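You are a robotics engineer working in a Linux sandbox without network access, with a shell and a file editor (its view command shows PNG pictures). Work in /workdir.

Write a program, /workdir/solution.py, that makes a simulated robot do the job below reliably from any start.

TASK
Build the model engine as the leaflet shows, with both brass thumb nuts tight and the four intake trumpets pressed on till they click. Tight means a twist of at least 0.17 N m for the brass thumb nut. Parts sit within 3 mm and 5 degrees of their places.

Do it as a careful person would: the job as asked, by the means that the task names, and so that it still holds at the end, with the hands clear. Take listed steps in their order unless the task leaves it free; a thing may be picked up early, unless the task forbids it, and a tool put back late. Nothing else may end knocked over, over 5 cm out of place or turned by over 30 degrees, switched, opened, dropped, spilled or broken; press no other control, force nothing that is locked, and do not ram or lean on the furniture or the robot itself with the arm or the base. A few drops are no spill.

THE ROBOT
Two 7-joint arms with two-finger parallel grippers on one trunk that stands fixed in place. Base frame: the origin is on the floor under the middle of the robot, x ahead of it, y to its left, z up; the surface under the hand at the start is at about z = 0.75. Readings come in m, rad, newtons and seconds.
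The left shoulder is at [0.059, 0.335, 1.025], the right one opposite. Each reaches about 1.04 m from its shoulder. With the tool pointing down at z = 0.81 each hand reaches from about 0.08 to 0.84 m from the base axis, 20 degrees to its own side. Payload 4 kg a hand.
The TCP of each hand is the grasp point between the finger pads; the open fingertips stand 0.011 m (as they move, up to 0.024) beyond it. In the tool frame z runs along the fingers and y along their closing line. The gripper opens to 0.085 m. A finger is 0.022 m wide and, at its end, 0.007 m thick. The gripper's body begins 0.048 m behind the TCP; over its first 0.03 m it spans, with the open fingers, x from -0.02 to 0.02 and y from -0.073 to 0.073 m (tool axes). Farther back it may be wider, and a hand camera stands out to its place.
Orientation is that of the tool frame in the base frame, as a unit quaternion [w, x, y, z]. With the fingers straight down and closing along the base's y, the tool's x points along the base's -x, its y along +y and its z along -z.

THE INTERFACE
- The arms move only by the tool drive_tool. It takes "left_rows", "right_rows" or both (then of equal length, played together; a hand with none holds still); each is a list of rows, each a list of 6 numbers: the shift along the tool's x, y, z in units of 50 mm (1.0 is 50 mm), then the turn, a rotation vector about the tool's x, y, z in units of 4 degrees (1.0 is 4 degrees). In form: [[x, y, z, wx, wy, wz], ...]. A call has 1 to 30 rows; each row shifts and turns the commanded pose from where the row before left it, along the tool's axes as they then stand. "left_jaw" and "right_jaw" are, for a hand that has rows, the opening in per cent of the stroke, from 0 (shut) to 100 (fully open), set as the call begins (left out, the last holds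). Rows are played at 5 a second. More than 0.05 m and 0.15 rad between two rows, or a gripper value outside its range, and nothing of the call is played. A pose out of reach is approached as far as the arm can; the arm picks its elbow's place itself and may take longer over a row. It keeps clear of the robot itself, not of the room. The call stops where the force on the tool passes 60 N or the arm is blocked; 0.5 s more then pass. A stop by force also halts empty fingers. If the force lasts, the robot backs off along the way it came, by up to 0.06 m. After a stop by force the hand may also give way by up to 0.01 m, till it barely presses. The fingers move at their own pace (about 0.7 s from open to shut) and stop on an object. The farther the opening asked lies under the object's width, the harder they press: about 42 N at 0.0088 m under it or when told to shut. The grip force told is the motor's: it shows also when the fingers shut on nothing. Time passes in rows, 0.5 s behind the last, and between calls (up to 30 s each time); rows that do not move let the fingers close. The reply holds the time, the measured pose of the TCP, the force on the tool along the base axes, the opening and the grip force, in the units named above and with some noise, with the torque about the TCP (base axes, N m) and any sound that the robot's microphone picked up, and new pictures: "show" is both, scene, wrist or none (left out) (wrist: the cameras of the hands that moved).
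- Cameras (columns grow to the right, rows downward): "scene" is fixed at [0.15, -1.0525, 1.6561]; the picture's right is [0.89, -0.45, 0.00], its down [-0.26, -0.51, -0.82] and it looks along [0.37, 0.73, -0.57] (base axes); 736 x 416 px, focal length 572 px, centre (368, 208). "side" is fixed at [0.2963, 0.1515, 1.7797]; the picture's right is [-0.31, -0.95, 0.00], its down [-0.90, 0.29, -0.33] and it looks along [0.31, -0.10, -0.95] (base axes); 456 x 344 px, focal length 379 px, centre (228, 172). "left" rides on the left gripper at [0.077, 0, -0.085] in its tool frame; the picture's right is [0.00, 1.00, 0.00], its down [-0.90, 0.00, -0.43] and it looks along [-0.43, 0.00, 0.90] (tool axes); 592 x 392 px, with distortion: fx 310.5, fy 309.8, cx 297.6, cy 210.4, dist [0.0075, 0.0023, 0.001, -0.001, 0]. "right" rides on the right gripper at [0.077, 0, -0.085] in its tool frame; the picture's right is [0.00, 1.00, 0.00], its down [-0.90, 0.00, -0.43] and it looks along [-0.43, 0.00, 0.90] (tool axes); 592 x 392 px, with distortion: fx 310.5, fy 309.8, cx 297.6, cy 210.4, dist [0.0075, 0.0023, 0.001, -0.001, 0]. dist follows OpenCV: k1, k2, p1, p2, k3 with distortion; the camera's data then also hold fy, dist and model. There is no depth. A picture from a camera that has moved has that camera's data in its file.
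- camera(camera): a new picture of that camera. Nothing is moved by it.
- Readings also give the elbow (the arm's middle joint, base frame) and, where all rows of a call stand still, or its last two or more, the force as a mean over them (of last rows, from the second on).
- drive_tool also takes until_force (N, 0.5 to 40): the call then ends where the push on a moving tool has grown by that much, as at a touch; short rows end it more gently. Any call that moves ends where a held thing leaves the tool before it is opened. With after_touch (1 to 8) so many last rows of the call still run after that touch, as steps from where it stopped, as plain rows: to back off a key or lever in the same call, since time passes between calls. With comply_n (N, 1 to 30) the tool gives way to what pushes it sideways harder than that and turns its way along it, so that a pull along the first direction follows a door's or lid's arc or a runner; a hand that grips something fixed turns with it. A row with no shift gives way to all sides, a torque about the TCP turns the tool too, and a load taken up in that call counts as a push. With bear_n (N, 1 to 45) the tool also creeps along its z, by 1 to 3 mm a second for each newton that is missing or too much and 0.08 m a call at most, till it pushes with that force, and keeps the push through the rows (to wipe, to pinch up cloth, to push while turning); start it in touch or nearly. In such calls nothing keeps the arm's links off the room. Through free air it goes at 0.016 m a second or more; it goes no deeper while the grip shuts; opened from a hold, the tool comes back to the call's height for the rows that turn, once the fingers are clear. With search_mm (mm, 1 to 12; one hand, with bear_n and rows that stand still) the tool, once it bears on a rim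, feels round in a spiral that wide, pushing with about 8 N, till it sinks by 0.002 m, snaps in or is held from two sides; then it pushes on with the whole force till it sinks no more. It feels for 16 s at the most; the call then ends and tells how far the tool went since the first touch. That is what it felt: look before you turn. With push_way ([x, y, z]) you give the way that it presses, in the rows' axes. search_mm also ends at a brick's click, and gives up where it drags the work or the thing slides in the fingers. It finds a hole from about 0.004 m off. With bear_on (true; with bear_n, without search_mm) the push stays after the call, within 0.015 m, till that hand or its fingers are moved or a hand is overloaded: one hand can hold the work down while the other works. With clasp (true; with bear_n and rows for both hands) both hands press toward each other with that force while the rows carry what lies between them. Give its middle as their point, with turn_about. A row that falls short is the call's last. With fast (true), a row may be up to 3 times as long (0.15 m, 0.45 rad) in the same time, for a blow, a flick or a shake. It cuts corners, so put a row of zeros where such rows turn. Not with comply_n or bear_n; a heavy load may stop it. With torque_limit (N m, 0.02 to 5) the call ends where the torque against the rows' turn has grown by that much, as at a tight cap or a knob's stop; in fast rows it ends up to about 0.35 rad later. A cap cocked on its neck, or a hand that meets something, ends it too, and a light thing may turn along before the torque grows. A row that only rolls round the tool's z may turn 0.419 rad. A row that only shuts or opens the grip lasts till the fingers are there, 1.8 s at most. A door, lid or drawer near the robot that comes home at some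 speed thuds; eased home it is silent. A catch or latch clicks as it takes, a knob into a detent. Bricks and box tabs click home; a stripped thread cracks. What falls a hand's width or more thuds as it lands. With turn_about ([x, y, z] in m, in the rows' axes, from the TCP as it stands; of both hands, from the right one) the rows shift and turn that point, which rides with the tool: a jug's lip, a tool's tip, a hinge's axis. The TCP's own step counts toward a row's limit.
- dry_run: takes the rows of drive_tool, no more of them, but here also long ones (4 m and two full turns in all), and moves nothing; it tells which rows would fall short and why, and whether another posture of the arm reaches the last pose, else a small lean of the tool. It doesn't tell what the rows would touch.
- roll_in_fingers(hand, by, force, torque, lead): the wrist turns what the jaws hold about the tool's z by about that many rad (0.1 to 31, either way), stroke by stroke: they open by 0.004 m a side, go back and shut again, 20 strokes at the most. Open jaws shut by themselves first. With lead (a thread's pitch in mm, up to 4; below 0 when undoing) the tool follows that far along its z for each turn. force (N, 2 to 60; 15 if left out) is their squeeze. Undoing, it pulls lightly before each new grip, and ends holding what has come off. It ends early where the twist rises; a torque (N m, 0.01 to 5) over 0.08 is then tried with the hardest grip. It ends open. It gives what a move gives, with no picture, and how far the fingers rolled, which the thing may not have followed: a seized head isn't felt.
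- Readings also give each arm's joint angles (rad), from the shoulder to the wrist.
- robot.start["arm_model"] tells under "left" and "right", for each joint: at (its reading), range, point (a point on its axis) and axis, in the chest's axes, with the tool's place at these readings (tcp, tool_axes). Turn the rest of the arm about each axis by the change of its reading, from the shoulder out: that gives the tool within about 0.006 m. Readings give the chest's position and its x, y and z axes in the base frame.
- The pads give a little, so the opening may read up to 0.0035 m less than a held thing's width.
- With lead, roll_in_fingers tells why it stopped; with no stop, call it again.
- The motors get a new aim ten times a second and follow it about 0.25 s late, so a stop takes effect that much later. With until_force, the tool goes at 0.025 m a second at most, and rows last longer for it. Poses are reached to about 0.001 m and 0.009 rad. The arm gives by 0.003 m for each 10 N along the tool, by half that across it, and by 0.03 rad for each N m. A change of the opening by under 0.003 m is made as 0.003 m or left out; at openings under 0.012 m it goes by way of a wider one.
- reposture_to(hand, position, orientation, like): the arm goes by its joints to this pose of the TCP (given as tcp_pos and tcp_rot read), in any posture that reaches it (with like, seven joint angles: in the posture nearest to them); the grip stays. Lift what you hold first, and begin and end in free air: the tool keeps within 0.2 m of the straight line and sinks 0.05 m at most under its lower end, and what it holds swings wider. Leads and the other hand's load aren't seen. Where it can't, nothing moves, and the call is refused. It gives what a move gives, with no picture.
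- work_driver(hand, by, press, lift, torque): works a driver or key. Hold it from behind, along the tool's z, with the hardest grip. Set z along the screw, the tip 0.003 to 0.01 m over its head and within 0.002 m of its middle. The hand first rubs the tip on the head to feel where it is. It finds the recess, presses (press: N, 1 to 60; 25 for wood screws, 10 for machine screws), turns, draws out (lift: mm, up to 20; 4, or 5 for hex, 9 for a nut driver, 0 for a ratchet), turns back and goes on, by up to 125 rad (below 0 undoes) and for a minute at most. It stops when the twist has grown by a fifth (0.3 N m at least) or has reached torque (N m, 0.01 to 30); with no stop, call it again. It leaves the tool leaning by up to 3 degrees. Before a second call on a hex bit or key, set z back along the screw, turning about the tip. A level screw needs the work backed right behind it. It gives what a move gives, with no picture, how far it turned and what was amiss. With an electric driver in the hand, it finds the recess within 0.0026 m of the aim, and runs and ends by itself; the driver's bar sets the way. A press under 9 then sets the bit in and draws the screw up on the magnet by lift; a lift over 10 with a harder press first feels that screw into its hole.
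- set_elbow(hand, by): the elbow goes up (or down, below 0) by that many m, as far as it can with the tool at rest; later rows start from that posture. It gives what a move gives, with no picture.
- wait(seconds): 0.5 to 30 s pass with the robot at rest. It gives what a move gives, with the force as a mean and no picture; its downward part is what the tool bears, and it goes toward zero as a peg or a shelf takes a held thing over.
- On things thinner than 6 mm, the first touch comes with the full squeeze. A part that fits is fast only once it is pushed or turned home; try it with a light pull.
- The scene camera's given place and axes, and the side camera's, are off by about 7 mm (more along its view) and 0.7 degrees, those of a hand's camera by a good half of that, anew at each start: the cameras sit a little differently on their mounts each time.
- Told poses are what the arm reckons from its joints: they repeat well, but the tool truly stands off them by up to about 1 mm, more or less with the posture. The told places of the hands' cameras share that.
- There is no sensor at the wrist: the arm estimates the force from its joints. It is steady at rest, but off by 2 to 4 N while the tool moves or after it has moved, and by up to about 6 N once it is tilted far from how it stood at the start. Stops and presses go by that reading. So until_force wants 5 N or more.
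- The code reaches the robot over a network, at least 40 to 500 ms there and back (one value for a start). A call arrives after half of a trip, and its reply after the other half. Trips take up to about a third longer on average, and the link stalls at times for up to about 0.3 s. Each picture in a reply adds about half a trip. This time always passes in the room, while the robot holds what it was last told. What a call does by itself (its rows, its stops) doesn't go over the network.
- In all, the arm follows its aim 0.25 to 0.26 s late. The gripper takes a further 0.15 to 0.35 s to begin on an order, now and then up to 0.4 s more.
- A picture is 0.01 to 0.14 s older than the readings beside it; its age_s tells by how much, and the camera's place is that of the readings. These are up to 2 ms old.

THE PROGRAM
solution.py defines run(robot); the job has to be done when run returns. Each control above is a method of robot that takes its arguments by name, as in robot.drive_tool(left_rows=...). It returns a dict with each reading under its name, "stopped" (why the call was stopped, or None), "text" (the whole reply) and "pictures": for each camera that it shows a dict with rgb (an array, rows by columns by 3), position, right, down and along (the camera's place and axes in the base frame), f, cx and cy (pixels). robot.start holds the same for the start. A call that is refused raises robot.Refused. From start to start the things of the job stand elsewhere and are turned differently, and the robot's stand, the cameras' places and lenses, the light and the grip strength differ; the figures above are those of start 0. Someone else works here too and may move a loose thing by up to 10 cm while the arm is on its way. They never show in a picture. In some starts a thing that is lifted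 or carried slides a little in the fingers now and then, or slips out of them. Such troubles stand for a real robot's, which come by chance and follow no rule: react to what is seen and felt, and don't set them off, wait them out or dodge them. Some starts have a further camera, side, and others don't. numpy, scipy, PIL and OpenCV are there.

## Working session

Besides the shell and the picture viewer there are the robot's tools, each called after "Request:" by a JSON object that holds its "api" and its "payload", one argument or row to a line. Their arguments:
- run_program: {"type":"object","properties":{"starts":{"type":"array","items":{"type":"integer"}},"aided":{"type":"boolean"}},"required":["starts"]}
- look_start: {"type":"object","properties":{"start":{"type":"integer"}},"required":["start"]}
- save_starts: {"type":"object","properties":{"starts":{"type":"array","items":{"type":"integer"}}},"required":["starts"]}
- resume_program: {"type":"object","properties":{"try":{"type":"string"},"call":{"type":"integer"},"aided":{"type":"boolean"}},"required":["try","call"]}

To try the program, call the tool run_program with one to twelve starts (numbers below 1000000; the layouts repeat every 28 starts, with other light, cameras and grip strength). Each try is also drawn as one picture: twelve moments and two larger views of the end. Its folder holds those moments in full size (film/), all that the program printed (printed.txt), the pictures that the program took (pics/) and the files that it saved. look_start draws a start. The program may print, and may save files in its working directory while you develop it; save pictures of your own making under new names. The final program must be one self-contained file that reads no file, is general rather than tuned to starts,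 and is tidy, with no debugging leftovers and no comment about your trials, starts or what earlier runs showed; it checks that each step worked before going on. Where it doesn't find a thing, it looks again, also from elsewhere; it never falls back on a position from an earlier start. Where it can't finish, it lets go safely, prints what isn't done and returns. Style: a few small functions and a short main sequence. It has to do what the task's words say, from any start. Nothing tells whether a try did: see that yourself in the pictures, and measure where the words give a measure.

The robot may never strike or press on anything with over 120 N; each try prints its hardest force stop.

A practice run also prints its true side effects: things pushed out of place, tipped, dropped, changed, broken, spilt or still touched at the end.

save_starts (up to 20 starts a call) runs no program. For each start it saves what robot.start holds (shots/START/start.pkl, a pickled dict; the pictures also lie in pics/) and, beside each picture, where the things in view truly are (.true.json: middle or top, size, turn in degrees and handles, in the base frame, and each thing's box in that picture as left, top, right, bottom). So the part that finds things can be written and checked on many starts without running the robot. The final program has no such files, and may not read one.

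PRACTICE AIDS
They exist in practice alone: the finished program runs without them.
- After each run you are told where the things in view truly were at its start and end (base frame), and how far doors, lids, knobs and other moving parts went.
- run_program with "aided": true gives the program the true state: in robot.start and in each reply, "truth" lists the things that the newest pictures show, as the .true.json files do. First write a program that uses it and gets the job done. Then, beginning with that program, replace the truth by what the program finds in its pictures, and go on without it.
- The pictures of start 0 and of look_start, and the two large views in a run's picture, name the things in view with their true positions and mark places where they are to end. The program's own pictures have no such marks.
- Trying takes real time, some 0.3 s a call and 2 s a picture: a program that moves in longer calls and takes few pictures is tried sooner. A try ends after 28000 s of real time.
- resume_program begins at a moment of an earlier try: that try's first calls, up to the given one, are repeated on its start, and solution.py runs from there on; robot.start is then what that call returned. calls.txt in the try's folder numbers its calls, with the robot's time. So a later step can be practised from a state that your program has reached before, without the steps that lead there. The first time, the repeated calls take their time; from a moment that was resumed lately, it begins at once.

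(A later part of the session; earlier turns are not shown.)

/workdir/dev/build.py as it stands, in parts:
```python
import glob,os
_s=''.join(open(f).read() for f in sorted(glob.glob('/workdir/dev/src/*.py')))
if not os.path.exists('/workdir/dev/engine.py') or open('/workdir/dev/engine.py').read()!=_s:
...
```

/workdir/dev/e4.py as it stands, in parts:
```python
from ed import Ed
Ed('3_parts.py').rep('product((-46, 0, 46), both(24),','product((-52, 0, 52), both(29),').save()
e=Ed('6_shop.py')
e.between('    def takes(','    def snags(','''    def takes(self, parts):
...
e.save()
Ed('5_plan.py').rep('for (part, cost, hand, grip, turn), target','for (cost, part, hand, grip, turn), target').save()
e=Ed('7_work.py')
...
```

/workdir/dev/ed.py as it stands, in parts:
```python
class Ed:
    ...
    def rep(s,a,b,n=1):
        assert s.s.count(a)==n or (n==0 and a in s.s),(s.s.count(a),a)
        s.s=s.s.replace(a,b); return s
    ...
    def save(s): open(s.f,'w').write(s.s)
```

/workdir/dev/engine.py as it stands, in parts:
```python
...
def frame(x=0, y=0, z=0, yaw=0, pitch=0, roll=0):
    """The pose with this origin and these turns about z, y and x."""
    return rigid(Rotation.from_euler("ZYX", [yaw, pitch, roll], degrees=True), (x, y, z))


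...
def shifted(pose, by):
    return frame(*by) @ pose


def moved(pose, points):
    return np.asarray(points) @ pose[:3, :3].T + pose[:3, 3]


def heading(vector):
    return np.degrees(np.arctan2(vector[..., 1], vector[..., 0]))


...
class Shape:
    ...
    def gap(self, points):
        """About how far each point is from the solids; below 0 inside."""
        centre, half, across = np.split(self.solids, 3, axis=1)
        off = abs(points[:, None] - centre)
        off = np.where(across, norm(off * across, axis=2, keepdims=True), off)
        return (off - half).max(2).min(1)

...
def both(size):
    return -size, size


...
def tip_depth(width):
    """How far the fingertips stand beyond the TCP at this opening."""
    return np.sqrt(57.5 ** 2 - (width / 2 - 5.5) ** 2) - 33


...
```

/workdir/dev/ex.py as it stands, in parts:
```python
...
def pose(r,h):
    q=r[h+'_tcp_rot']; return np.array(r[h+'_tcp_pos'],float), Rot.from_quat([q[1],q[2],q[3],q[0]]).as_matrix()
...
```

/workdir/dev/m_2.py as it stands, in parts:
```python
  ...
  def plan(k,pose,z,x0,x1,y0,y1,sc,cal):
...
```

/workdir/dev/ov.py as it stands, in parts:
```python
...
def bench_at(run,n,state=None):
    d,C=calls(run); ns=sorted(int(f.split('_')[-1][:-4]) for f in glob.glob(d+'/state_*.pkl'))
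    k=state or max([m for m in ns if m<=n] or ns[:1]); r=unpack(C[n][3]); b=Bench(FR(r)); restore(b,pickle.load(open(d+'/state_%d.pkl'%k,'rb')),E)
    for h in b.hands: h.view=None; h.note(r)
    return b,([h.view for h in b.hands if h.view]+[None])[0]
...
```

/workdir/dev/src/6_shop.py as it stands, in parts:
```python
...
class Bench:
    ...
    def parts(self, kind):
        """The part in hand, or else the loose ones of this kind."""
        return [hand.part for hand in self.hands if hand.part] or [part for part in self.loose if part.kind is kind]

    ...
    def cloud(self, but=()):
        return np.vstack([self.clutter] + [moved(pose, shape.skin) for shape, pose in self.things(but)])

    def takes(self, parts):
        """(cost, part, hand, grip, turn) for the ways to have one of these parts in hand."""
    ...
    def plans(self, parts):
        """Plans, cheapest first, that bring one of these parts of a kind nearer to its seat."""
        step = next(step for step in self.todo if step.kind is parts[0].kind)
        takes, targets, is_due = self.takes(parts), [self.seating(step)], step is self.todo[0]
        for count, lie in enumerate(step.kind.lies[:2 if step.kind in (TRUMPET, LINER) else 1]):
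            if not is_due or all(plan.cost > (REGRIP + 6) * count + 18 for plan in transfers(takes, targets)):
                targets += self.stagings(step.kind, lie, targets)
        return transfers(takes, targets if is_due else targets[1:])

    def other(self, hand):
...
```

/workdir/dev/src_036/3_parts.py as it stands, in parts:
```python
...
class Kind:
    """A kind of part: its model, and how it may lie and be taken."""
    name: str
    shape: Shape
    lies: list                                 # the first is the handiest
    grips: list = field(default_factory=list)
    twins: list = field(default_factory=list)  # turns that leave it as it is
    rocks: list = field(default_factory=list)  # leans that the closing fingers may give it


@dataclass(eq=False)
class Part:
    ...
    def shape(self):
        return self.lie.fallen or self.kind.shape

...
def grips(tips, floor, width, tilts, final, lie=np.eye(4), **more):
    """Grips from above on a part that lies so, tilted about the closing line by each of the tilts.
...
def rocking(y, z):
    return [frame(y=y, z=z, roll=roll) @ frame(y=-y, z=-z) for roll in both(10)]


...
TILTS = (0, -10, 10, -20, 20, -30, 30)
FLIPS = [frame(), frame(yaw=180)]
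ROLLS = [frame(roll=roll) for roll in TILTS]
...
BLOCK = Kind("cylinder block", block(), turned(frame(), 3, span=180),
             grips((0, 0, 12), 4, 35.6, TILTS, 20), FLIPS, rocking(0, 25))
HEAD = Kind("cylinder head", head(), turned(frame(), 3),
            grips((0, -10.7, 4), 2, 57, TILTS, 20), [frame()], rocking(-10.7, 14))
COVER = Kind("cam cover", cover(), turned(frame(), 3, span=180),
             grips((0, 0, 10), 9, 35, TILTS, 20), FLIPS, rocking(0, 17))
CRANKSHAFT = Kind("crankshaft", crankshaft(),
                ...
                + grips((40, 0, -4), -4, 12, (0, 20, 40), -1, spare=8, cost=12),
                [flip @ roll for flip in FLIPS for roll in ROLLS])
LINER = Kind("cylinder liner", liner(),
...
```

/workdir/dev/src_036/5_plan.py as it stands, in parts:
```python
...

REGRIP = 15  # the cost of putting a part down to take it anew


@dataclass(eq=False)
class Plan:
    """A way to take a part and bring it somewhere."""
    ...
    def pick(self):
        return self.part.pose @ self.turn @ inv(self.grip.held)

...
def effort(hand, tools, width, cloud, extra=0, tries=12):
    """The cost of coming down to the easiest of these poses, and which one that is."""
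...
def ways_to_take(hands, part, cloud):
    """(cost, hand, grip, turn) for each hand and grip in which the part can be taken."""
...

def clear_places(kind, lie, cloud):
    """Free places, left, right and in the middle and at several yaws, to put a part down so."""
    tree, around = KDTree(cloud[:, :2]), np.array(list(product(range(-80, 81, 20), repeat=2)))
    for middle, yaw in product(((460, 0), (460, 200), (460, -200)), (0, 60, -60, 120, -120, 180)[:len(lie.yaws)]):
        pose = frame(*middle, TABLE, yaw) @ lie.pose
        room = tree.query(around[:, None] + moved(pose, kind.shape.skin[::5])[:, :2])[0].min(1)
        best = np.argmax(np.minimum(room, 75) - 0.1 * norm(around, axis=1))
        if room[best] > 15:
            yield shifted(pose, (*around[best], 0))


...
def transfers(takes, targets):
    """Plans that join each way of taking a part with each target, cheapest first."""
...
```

View /workdir/view/a.png

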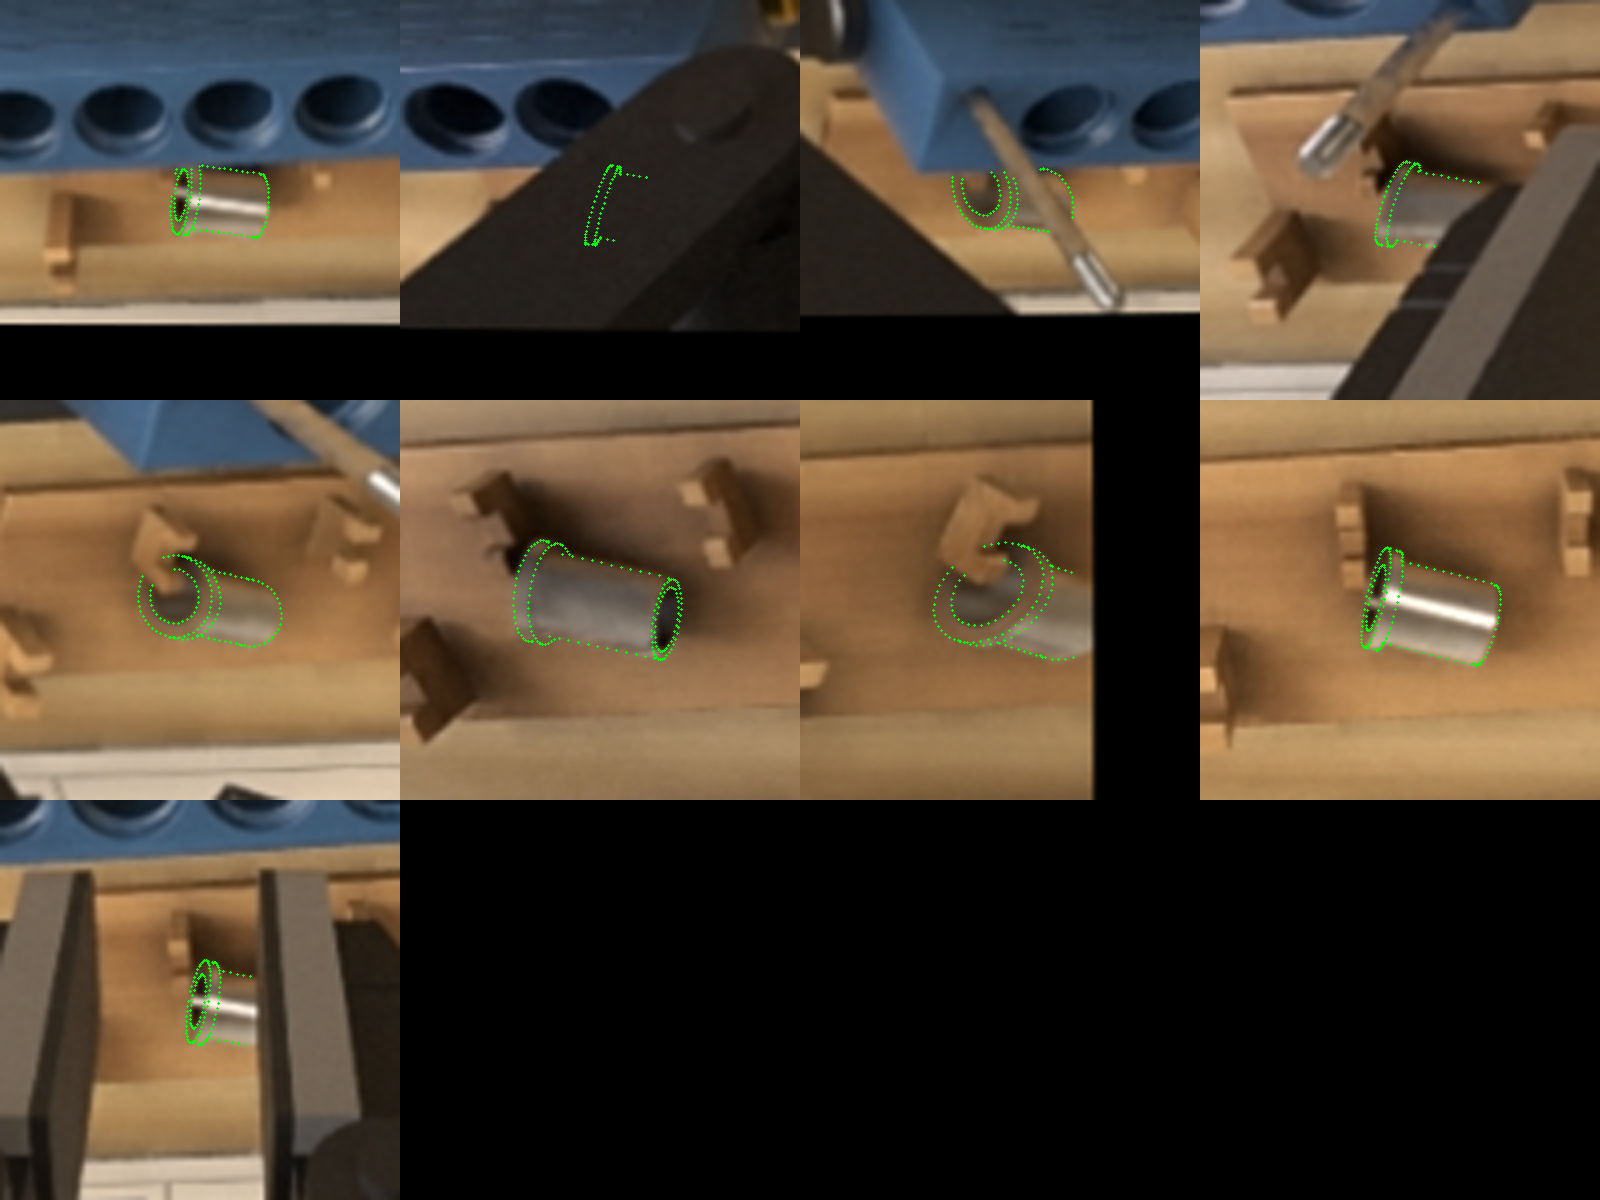

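```bash
cd /workdir/dev; cat > /tmp/e7.py <<'EOF'
import sys; sys.path.insert(0,'/workdir/dev')
from ed import Ed
e=Ed('3_parts.py')
e.rep('''    rocks: list = field(default_factory=list)  # leans that the closing fingers may give it
''','''    rocks: list = field(default_factory=list)  # leans that the closing fingers may give it
    ends: tuple = None                         # x, y and z at which to push a long part along
''')
e.rep("FLIPS, rocking(0, 25))","FLIPS, rocking(0, 25), (78, 0, 24))")
e.rep("[frame()], rocking(-10.7, 14))","[frame()], rocking(-10.7, 14), (78, -5, 8))")
e.rep("FLIPS, rocking(0, 17))","FLIPS, rocking(0, 17), (78, 0, 10))")
e.rep("""                  ROLLS)
""","""                  ROLLS, ends=(88, 0, 3))
""")
e.rep("[flip @ roll for flip in FLIPS for roll in ROLLS])","[flip @ roll for flip in FLIPS for roll in ROLLS], ends=(51, 0, -4))")
e.save()
e=Ed('5_plan.py')
e.rep('''def clear_places(''','''def pushes(hands, part, cloud):
    """Plans that push a long part along with the shut fingers, to where they can get round it."""
    x, y, z = part.kind.ends
    for end in both(1):
        ways = list(product(hands, grips((-y, end * (x + 20), z), z, 0, TILTS, -1, frame(yaw=90), spare=0)))
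        costs = np.zeros(len(ways))
        for far in range(0, 181, 30):
            goal = shifted(part.pose, -end * far * part.pose[:3, 0] * (1, 1, 0))
            if far and part.shape.gap(moved(inv(goal), cloud)).min() < -4:
                break
            costs = np.maximum(costs, [effort(hand, goal @ [inv(grip.held)], 0, cloud)[0] for hand, grip in ways])
            if far:
                onward = min((way[0] for way in ways_to_take(hands, replace(part, pose=goal), cloud)), default=np.inf)
                yield Plan(costs.min() + onward + far / 20, *ways[costs.argmin()], part, np.eye(4), goal, part.lie)


def clear_places(''').save()
e=Ed('6_shop.py')
e.rep('''        return transfers(takes, targets if is_due else targets[1:])
''','''        plans, easiest = transfers(takes, targets if is_due else targets[1:]), min([np.inf] + [way[0] for way in takes])
        if easiest > CRAMPED and step.kind.ends and is_due:
            ways_out = [plan for plan in pushes(self.hands, parts[0], self.cloud(parts)) if plan.cost < easiest]
            plans[:0] = sorted(ways_out, key=lambda plan: plan.cost)
        return plans
''').save()
e=Ed('5_plan.py')
e.rep("REGRIP = 15  # the cost of putting a part down to take it anew\n","REGRIP = 15   # the cost of putting a part down to take it anew\nCRAMPED = 26  # a way of taking a part that costs more than this runs into something\n").save()
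EOF
python /tmp/e7.py; python build.py; cat > t_p1.py <<'EOF'
from ov import *
for a in sys.argv[1:]:
    run,n=a.split(':'); b,_=bench_at(run,int(n),int(n)); K=b.todo[0].kind; part=b.parts(K)[0]
    print(a,K.name,(inv(b.engine.pose)@part.pose)[:3,3].round(),'yaw %.0f'%heading((inv(b.engine.pose)@part.pose)[:3,0]),'easiest %.1f'%min(w[0] for w in b.takes([part]))); t=time.process_time()
    for p in pushes(b.hands,part,b.cloud([part])):
        print('   %.0f'%p.cost,p.hand.name,'tilt %.0f'%np.degrees(np.arccos(-p.pick[2,2])),'tips',moved(inv(part.pose)@p.pick,tip_depth(0)*Z).round(),'to',(inv(part.pose)@p.goal)[:3,3].round())
    print('  %.1fs'%(time.process_time()-t))
EOF
ls ../runs/036_start11[34678]/ | grep state | tr '\n' ' '; python t_p1.py 036_start117:161
```

```text
state_100.pkl state_113.pkl state_121.pkl state_130.pkl state_138.pkl state_150.pkl state_162.pkl state_167.pkl state_176.pkl state_181.pkl state_200.pkl state_202.pkl state_28.pkl state_30.pkl state_42.pkl state_50.pkl state_62.pkl state_67.pkl state_8.pkl state_85.pkl state_87.pkl state_96.pkl state_101.pkl state_112.pkl state_116.pkl state_127.pkl state_138.pkl state_150.pkl state_158.pkl state_177.pkl state_179.pkl state_20.pkl state_28.pkl state_37.pkl state_46.pkl state_64.pkl state_66.pkl state_75.pkl state_83.pkl state_9.pkl state_94.pkl state_105.pkl state_28.pkl state_30.pkl state_53.pkl state_75.pkl state_8.pkl state_102.pkl state_111.pkl state_116.pkl state_127.pkl state_135.pkl state_159.pkl state_161.pkl state_17.pkl state_182.pkl state_204.pkl state_234.pkl state_25.pkl state_264.pkl state_42.pkl state_44.pkl state_46.pkl state_56.pkl state_65.pkl state_77.pkl state_8.pkl state_86.pkl state_95.pkl state_105.pkl state_24.pkl state_51.pkl state_53.pkl state_75.pkl state_8.pkl 036_start117:161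 cylinder head [143.  56.  -0.] yaw -72 easiest 27.9
   70 right tilt 20 tips [-98.  -5.  12.] to [30. -0. -0.]
   68 right tilt 20 tips [-98.  -5.  12.] to [60. -0. -0.]
   69 right tilt 10 tips [-98.  -5.  10.] to [90. -0. -0.]
   42 right tilt 10 tips [-98.  -5.  10.] to [120.  -0.  -0.]
   72 right tilt 10 tips [-98.  -5.  10.] to [150.  -0.  -0.]
   71 right tilt 10 tips [-98.  -5.  10.] to [180.  -0.  -0.]
  0.5s
```

```bash
cd /workdir; ls; ls dev; wc -l dev/src/*.py; cat solution.py; cat dev/stub.py
```

```text
dev
pics
runs
shots
solution.py
start0
view
__pycache__
build.py
cache
cal0.pkl
calls.py
drop.py
e1.py
e2.py
e3.py
e4.py
ed.py
engine.py
ex.py
fit0.py
log.py
m_2.py
m_3.py
m_4.py
m_all.py
m_case.py
mont.py
ov.py
pic.py
pics.py
poses.pkl
rec.py
src
src_022
src_023
src_023b
src_023pre
src_029
src_030
src_031
src_033
src_033b
src_034
src_036
src_v1
stub.py
sv.py
sv2.py
t1.py
t_c1.py
t_cal.py
t_cal2.py
t_cal3.py
t_cam.py
t_cam2.py
t_cam3.py
t_cam4.py
t_camloc.py
t_carry.py
t_chroma.py
t_clut.py
t_col.py
t_cov.py
t_crop.py
t_dim.py
t_edge.py
t_f0.py
t_f1.py
t_f2.py
t_f3.py
t_f4.py
t_f5.py
t_f6.py
t_f7.py
t_find.py
t_grip.py
t_hang.py
t_hem.py
t_j.py
t_j2.py
t_lay.py
t_leaf.py
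t_lin.py
t_loc.py
t_m2.py
t_m3.py
t_mem.py
t_mock.py
t_off.py
t_p1.py
t_pin.py
t_pin2.py
t_pin3.py
t_plan.py
t_plan2.py
t_plan3.py
t_plan4.py
t_plan5.py
t_rest0.py
t_rest1.py
t_rest2.py
t_rest3.py
t_rest4.py
t_s1.py
t_s2.py
t_s3.py
t_s4.py
t_s5.py
t_s6.py
t_s7.py
t_s8.py
t_show.py
t_smoke.py
t_spot.py
t_v.py
t_x.py
tab.py
truthtab.py
tv.py
two.sh
wedge.py
x_pin.py
xp.py
  312 dev/src/1_shapes.py
  297 dev/src/2_vision.py
  165 dev/src/3_parts.py
  190 dev/src/4_hands.py
  111 dev/src/5_plan.py
  274 dev/src/6_shop.py
  264 dev/src/7_work.py
 1613 total
import sys; sys.path.insert(0,'/workdir/dev')
from drop import *
def run(robot):
    run_drops(robot,[dict(crank=.9,liner=.3,camshaft=.5,trumpet=.6),dict(block=.5,liner=.95,cover=.4,nut=.9),dict(crank=.6,head=.4,camshaft=.95,trumpet=.95),
      dict(liner=.7,head=.8,cover=.9,nut=.5),dict(crank=.8,block=.8,camshaft=.8,nut=.75),dict(block=.25,head=.6,cover=.7,trumpet=.8)],'d036')
import sys; sys.path.insert(0,'/workdir/dev')
from log import *
def run(robot):
    E=load(); G=watch(E,robot); E.run(G.R)
```

```bash
cd /workdir; cat dev/src/5_plan.py
```

```text
# ---------------------------------------------------------------- planning

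REGRIP = 15   # the cost of putting a part down to take it anew
CRAMPED = 26  # a way of taking a part that costs more than this runs into something


@dataclass(eq=False)
class Plan:
    """A way to take a part and bring it somewhere."""
    cost: float
    hand: Hand
    grip: Grip
    part: Part
    turn: np.ndarray  # from the part as it lies to the part as it is gripped
    goal: np.ndarray
    lie: Lie = None   # how it is put down, if the goal is not its seat

    @property
    def pick(self):
        return self.part.pose @ self.turn @ inv(self.grip.held)

    @property
    def place(self):
        return self.goal @ inv(self.grip.held)


def crowding(hand, tool, shape, cloud):
    """A cost for how near the hand comes to the cloud's points on its way down to this pose."""
    above, gap = backed(tool, 60), 99
    between = shifted(above, (hand.high(above) - above)[:3, 3] / 2)
    for pose in (tool, backed(tool, 20), above, between):
        points = moved(inv(pose), cloud)
        gap = shape.gap(points[(abs(points - (20, 0, -100)) < (100, 95, 145)).all(1)]).min(initial=gap)
    return min(max(12 - gap, 0) ** 2 / 25, 20) + 20 * (gap < 1)


def effort(hand, tools, width, cloud, extra=0, tries=12):
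    """The cost of coming down to the easiest of these poses, and which one that is."""
    shape, best = hand_shape(round(width)), (np.inf, 0)
    room = tools[:, 2, :3] @ shape.skin.T + tools[:, 2, 3:] - np.where(shape.skin[:, 2] > -40, 0.5, 10)
    costs = hand.strain(tools) + 0.3 * np.minimum(hand.strain(shifted(tools, 55 * Z)), 70) + extra
    costs[room.min(1) < TABLE] = np.inf
    for index in np.argsort(costs)[:tries]:
        if costs[index] < best[0] - 0.3:
            near = cloud[norm(cloud[:, :2] - tools[index, :2, 3], axis=1) < 240]
            best = min(best, (costs[index] + crowding(hand, tools[index], shape, near), index))
    return best


def short_of_seat(step, grip, seat):
    """How far above its seat a part is let go, so that the fingertips stay clear of the engine."""
    tips = moved(seat @ inv(grip.held), gripper_shape(round(grip.width)).skin)
    return max(0, step.level + 1.2 - tips[:, 2].min())


def ways_to_take(hands, part, cloud):
    """(cost, hand, grip, turn) for each hand and grip in which the part can be taken."""
    kind = part.kind
    turns = np.array(kind.twins + [twin @ rock for twin in kind.twins for rock in kind.rocks])
    extra = 4 * (np.arange(len(turns)) >= len(kind.twins))
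    for hand, grip in product(hands, kind.grips):
        cost, index = effort(hand, part.pose @ turns @ inv(grip.held), grip.opening, cloud, extra + grip.cost)
        if cost < np.inf:
            yield cost, hand, grip, turns[index]


def pushes(hands, part, cloud):
    """Plans that push a long part along with the shut fingers, to where they can get round it."""
    x, y, z = part.kind.ends
    for end in both(1):
        ways = list(product(hands, grips((-y, end * (x + 20), z), z, 0, TILTS, -1, frame(yaw=90), spare=0)))
        costs = np.zeros(len(ways))
        for far in range(0, 181, 30):
            goal = shifted(part.pose, -end * far * part.pose[:3, 0] * (1, 1, 0))
            if far and part.shape.gap(moved(inv(goal), cloud)).min() < -4:
                break
            costs = np.maximum(costs, [effort(hand, goal @ [inv(grip.held)], 0, cloud)[0] for hand, grip in ways])
            if far:
                onward = min((way[0] for way in ways_to_take(hands, replace(part, pose=goal), cloud)), default=np.inf)
                yield Plan(costs.min() + onward + far / 20, *ways[costs.argmin()], part, np.eye(4), goal, part.lie)


def clear_places(kind, lie, cloud):
    """Free places, left, right and in the middle and at several yaws, to put a part down so."""
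    tree, around = KDTree(cloud[:, :2]), np.array(list(product(range(-80, 81, 20), repeat=2)))
    for middle, yaw in product(((460, 0), (460, 200), (460, -200)), (0, 60, -60, 120, -120, 180)[:len(lie.yaws)]):
        pose = frame(*middle, TABLE, yaw) @ lie.pose
        room = tree.query(around[:, None] + moved(pose, kind.shape.skin[::5])[:, :2])[0].min(1)
        best = np.argmax(np.minimum(room, 75) - 0.1 * norm(around, axis=1))
        if room[best] > 15:
            yield shifted(pose, (*around[best], 0))


@dataclass(eq=False)
class Target:
    """Where a part may be brought: the seat, or a place on the table from which to take it anew."""
    goals: np.ndarray  # the part's poses there
    put: callable      # for a hand and a grip, the cost from there on and the best of the goals
    lie: Lie = None


def transfers(takes, targets):
    """Plans that join each way of taking a part with each target, cheapest first."""
    plans = []
    for (cost, part, hand, grip, turn), target in product(takes, targets):
        more, index = target.put(hand, grip)
        if more < np.inf:
            plans.append(Plan(cost + more, hand, grip, part, turn, target.goals[index], target.lie))
    return sorted(plans, key=lambda plan: plan.cost)
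```

```bash
cd /workdir; cat dev/src/6_shop.py
```

```text
# ---------------------------------------------------------------- the bench

SURVEY = ((430, 360, 0, 85), (430, 100, 0, 17), (560, 100, 0, 85),  # the left hand's x, y, tilt and opening
          (680, 100, 12, 47), (680, 360, 12, 85), (560, 360, 0, 17))
SWEEPS = (((0, 0), 0), ((-70, 110), 30), ((-70, -110), 30), ((-140, 0), 0))  # its offsets and turns
FOUND = 0.22  # the least match at which a part counts as seen


@dataclass
class Perch:
    """A part that is put on the engine but not yet known to be home."""
    hand: Hand
    part: Part
    tool: np.ndarray        # where the hand lets go of it, in the crankcase's frame
    is_fast: bool
    off: np.ndarray = None  # the step from its seat to where it last showed


class Bench:
    """The two hands, and what is known of the engine and of the parts on the table."""

    def __init__(self, robot):
        self.robot = robot
        self.hands = [Hand(robot, "left"), Hand(robot, "right")]
        self.todo = list(STEPS)
        self.built = Kind("engine", crankcase(), turned(frame(), 3))  # as far as it stands
        self.engine, self.loose, self.clutter = None, [], np.zeros((0, 3))
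        self.is_known = False                # whether these still hold
        self.first = None                    # the first views that showed every part, and the things in them
        self.perch, self.botched = None, []  # the last are the tool's poses at picks that failed

    def sweep(self, offset=(0, 0), yaw=0):
        """Pictures of the whole bench, taken with both hands side by side."""
        views = []
        for x, y, tilt, opening in SURVEY:
            routes = [hand.route(frame(x + offset[0], y + offset[1] - 230 * (1 + hand.side), CRUISE - 5, pitch=-tilt)
                                 @ frame(yaw=-yaw * hand.side) @ DOWN) for hand in self.hands]
            count = max(map(len, routes)) + 1
            for first in range(0, count, 30):
                order = {"show": "wrist"} if first + 30 >= count else {}
                for hand, route in zip(self.hands, routes):
                    poses = (route + route[-1:] * count)[first:min(count, first + 30)]
                    order |= hand.order(poses, None if hand.part else opening)
                reply = self.robot.drive_tool(**order)
                for hand in self.hands:
                    hand.note(reply)
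            for hand in self.hands:
                hand.aim = hand.pose
                if hand.part:
                    hand.view.blockers.append((hand.part.kind.shape, hand.view.tool @ hand.grip.held))
                views.append(hand.view)
        return views

    def calibrate(self, views):
        own = [[view for view in views if view.hand is hand] for hand in self.hands]
        for hand, its in zip(self.hands, own):
            hand.wood = np.median([view.hue()[::4, ::4] for view in its], axis=(0, 1, 2))
            find_mount(hand, its)
        case = candidates({self.built: 1}, PlanView(views, BENCH))[0][1]
        for some in (*own, views):
            pose = fit(self.built.shape, case.pose, some)
            calibrate(some, self.built.shape, frame(*pose[:2, 3], TABLE, heading(pose[:3, 0])))

    def doubt(self, part, found):
        """What speaks against a find: a camshaft in mid-air, or a look-alike that the first views showed there."""
        doubt = 0.15 * (part.kind is CAMSHAFT and part.floats(found))
        if self.first and all(apart(part.pose, pose) > 25 for _, pose in self.first[1]):
            doubt += np.clip(match(part.shape, part.pose, *self.first), 0, 1 if part.lie.fallen else 0.2)
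        return doubt

    def locate(self, views):
        """Finds the engine and the loose parts in the views, the large ones first."""
        wanted = Counter([self.built, REST] + [step.kind for step in self.todo])
        wanted -= Counter(hand.part.kind for hand in self.hands if hand.part)
        found, shapes = [], []
        for kinds in ((self.built, BLOCK, COVER), (HEAD,), (CRANKSHAFT,), (REST,), (CAMSHAFT, TRUMPET, LINER, NUT)):
            plan = PlanView(views, BENCH, list(shapes))
            rated = candidates({kind: wanted[kind] for kind in kinds if wanted[kind]}, plan, self.loose, bool(self.first))
            rated = [(score - self.doubt(part, found), part) for score, part in rated if score > FOUND]
            for score, part in sorted(rated, key=lambda entry: -entry[0]):
                if wanted[part.kind] and score > FOUND and part.is_clear_of(found):
                    found.append(part)
                    shapes.append((part.kind.shape, part.pose))
                    wanted[part.kind] -= 1
        if not self.first and set(+wanted) <= {REST}:
            self.first = list(views), shapes
        self.is_known = not wanted[self.built]
        self.engine = next((part for part in found if part.kind is self.built), self.engine)
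        self.loose = [part for part in found if part.kind is not self.built]
        self.clutter = PlanView(views, BENCH, shapes).clutter()

    def survey(self, sweeps=1):
        """Looks over the bench so many times, and more often while the next step lacks something."""
        views = []
        for count, (offset, yaw) in enumerate(SWEEPS, 1):
            for hand in self.hands:
                hand.withdraw()
            views += self.sweep(offset, yaw)
            if self.hands[0].mount is MOUNT:
                self.calibrate(views)
            if count >= sweeps:
                self.locate(views)
                if self.is_known and (self.perch or self.parts(self.todo[0].kind)):
                    return
        raise Trouble(f"the {(self.todo[0].kind if self.is_known else self.built).name} is nowhere in sight")

    def parts(self, kind):
        """The part in hand, or else the loose ones of this kind."""
        return [hand.part for hand in self.hands if hand.part] or [part for part in self.loose if part.kind is kind]

    def has_all(self, kind):
        return len(self.parts(kind)) >= sum(step.kind is kind for step in self.todo)

    def things(self, but=()):
        return [(part.kind.shape, part.pose) for part in [self.engine, *self.loose] if part not in but]

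    def cloud(self, but=()):
        return np.vstack([self.clutter] + [moved(pose, shape.skin) for shape, pose in self.things(but)])

    def takes(self, parts):
        """(cost, part, hand, grip, turn) for the ways to have one of these parts in hand."""
        ways = [(0, hand.part, hand, hand.grip, None) for hand in self.hands if hand.part in parts]
        for part in [] if ways else parts:
            for cost, hand, grip, turn in ways_to_take(self.hands, part, self.cloud([part])):
                pick = part.pose @ turn @ inv(grip.held)
                cost += sum(max(0, 12 - norm(as_step(inv(botched) @ pick)) / 2) for botched in self.botched)
                ways.append((cost, part, hand, grip, turn))
        return ways

    def snag(self, part):
        """The shafts' rest, if the part is a crankshaft that lies askew with a post of it between its webs."""
        for rest in self.loose:
            if rest.kind is REST and part.kind is CRANKSHAFT:
                off = moved(inv(part.pose) @ rest.pose, REST.shape.skin)
                if ((abs(off[:, 0]) < 53) & (norm(off[:, 1:], axis=1) < 13)).any():
                    return rest

    def seat(self, step):
        return self.engine.pose @ frame(*step.seat)

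    def seating(self, step):
        """The step's seat as a target."""
        seats, cloud = frame(*step.seat) @ step.kind.twins, self.cloud(self.parts(step.kind))

        @lru_cache(None)
        def put(hand, grip):
            tools = self.engine.pose @ shifted(seats, short_of_seat(step, grip, seats[0]) * Z) @ inv(grip.held)
            return effort(hand, tools, grip.width + 6, cloud) if grip.final else (np.inf, 0)

        return Target(self.engine.pose @ seats, put)

    def stagings(self, kind, lie, onward):
        """The best few targets at which to put a part down so, for its way to one of the onward targets."""
        cloud, rated = self.cloud(), []
        for part in (Part(kind, lie, place) for place in clear_places(kind, lie, cloud)):
            if kind is self.todo[0].kind or not self.hemmed_in(part):
                rated += transfers(self.takes([part]), onward)[:1]

        def target(plan):
            goals = plan.part.pose @ kind.twins
            return Target(goals, lru_cache(None)(lambda hand, grip: effort(
                hand, goals @ inv(grip.held), grip.opening, cloud, plan.cost + REGRIP)), lie)

        return [target(plan) for plan in sorted(rated, key=lambda plan: plan.cost)[:8]]

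    def hemmed_in(self, part):
        """Whether the engine, as it grows, will stand in the way of the hand that takes this part."""
        if part.kind is REST or apart(part.pose, self.engine.pose) > 170:
            return False
        grown, cloud, then = self.built.shape, self.cloud([part]), part
        for step in takewhile(lambda step: step.kind is not part.kind, self.todo):
            grown = grown.joined(step.kind.shape, step.seat)
        if part.kind is CAMSHAFT and part.pose[2, 3] < TABLE + 17:  # off its rest, it may yet roll nearer
            x, y = part.pose[:2, 3] + (self.engine.pose - part.pose)[:2, 3] * 20 / apart(part.pose, self.engine.pose)
            then = replace(part, pose=frame(x, y, TABLE, heading(part.pose[:3, 0])) @ part.kind.lies[0].pose)
        now, later = (min((way[0] for way in ways_to_take(self.hands, *case)), default=99)
                      for case in ((part, cloud), (then, np.r_[cloud, moved(self.engine.pose, grown.skin)])))
        return later > now + 8

    def plans(self, parts):
        """Plans, cheapest first, that bring one of these parts of a kind nearer to its seat."""
        step = next(step for step in self.todo if step.kind is parts[0].kind)
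        takes, targets, is_due = self.takes(parts), [self.seating(step)], step is self.todo[0]
        for count, lie in enumerate(step.kind.lies[:2 if step.kind in (TRUMPET, LINER) else 1]):
            if not is_due or all(plan.cost > (REGRIP + 6) * count + 18 for plan in transfers(takes, targets)):
                targets += self.stagings(step.kind, lie, targets)
        plans, easiest = transfers(takes, targets if is_due else targets[1:]), min([np.inf] + [way[0] for way in takes])
        if easiest > CRAMPED and step.kind.ends and is_due:
            ways_out = [plan for plan in pushes(self.hands, parts[0], self.cloud(parts)) if plan.cost < easiest]
            plans[:0] = sorted(ways_out, key=lambda plan: plan.cost)
        return plans

    def other(self, hand):
        return self.hands[hand is self.hands[0]]

    def choose(self, step):
        """The cheapest plan that the arm can follow; the other hand is parked for it.
        Parts that the engine would hem in are moved away before it grows."""
        groups = [self.parts(step.kind)]
        if step.kind is BLOCK and not any(hand.part for hand in self.hands):
            groups[:0] = [[part] for part in self.loose if self.hemmed_in(part)]
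        for plan in (plan for parts in groups if parts for plan in self.plans(parts)[:20]):
            hand = plan.hand
            self.other(hand).park()
            fetch = [] if hand.part else [hand.high(plan.pick), backed(plan.pick, 55), plan.pick, hand.high(plan.pick)]
            if hand.can_follow(hand.high(hand.pose), *fetch, hand.high(plan.place), plan.place):
                return plan
        raise Trouble(f"the {step.kind.name} is out of reach")

    def spot(self, part, view):
        """Finds a part on the table anew in a close view, and returns how much that changed its pose."""
        before, others = part.pose, self.things([part])
        (x, y), reach = before[:2, 3], 25 + abs(part.shape.skin).max()
        plan = PlanView([view], (x - reach, x + reach, y - reach, y + reach), others)
        as_before = shifted(before, (-x, -y, -TABLE)), range(-12, 13, 2) if len(part.lie.yaws) > 1 else [0]
        guesses = [(0.1, part.lie, pose) for pose in [before] + plan.search(part.shape, *as_before, 3)]
        for lie in (lie for lie in part.kind.lies if part.lie.fallen or not lie.fallen):
            guesses += [(0, lie, pose) for pose in plan.search(lie.fallen or part.kind.shape, lie.pose, lie.yaws, 2)]
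        found = []
        for lead, lie, guess in guesses:
            shape = lie.fallen or part.kind.shape
            pose = fit(shape, guess, [view], ON_TABLE, others, np.eye(4), (5, 3, 2, 2))
            score = max(match(shape, pose, [view], others), likeness(shape, pose, [view], others) - 0.2)
            found += [(score + lead, lie, pose)] * bool(score > FOUND + shape.bonus / 2)
        if not found:
            raise Trouble(f"the {part.kind.name} is not where it was")
        _, part.lie, part.pose = max(found, key=lambda entry: entry[0])
        return norm(as_step(inv(before) @ part.pose))

    def tool_at(self, hand, seat, height):
        """The tool's pose with the part in hand over its seat, at this height."""
        return self.engine.pose @ shifted(seat, (height - seat[2, 3]) * Z) @ inv(hand.grip.held)

    def check_held(self, view):
        """Refits the part in hand, which may have slid or swung in the fingers."""
        hand, shape = view.hand, view.hand.part.kind.shape
        slides = [frame(z=z) for z in (0, 5, 10, -5)]
        slides += [slide for by in both(1) for slide in (frame(6 * by), frame(pitch=8 * by), frame(roll=10 * by))]
        guesses = [view.tool @ slide @ hand.grip.held for slide in slides]
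        score, pose = best_fit(shape, guesses, [view], (0.7, 0.5, 2, 1, 2, 0.5), axes=view.tool)
        if score > 0.22:
            hand.grip = replace(hand.grip, held=inv(view.tool) @ pose)
        view.blockers.append((shape, view.tool @ hand.grip.held))

    def check_engine(self, views, others=()):
        pose = fit(self.built.shape, self.engine.pose, views, (5, 5, 0.7, 0.1, 0.1, 2), others)
        if likeness(self.built.shape, pose, views, others) < 0.15:
            raise Trouble("the engine is not where it was")
        self.engine.pose = pose

    def check(self, views):
        self.check_held(views[-1])
        self.check_engine(views)

    def misfit(self, step):
        """How far off its seat the perched part shows, in tolerances: infinite if it does not show there."""
        shape, view, offsets = step.kind.shape, self.perch.hand.view, [frame(z=z) for z in (0, 5, 10)]
        if step.kind in (CRANKSHAFT, CAMSHAFT):  # a shaft may ride on the walls or saddles, at one end or both
            offsets += [frame(x, 0, z, pitch=pitch) for x in range(-20, 21, 4) if x
                        for z, pitch in ((10, -7), (7, 5), (6, 0), (16, 0))]
        self.check_engine([view], [(shape, self.seat(step))])
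        others = [(self.built.shape, shifted(self.engine.pose, -2 * Z))]
        score, pose = best_fit(shape, self.seat(step) @ offsets, [view], (1, 1, 6, 1, 2, 1), others)
        wrong = view.miscolour(step.face, pose) if step.face else [0]
        self.perch.off = as_step(inv(self.seat(step)) @ pose)
        is_there = score > 0.33 - 0.35 * shape.bonus and sum(wrong) < len(wrong) / 2
        return max(abs(self.perch.off) / (3, 3, 3.5, 9, 5, 5)) if is_there else np.inf

    def count_done(self, step):
        self.built.shape = self.built.shape.joined(step.kind.shape, step.seat)
        self.todo.remove(step)
        self.perch = None
```

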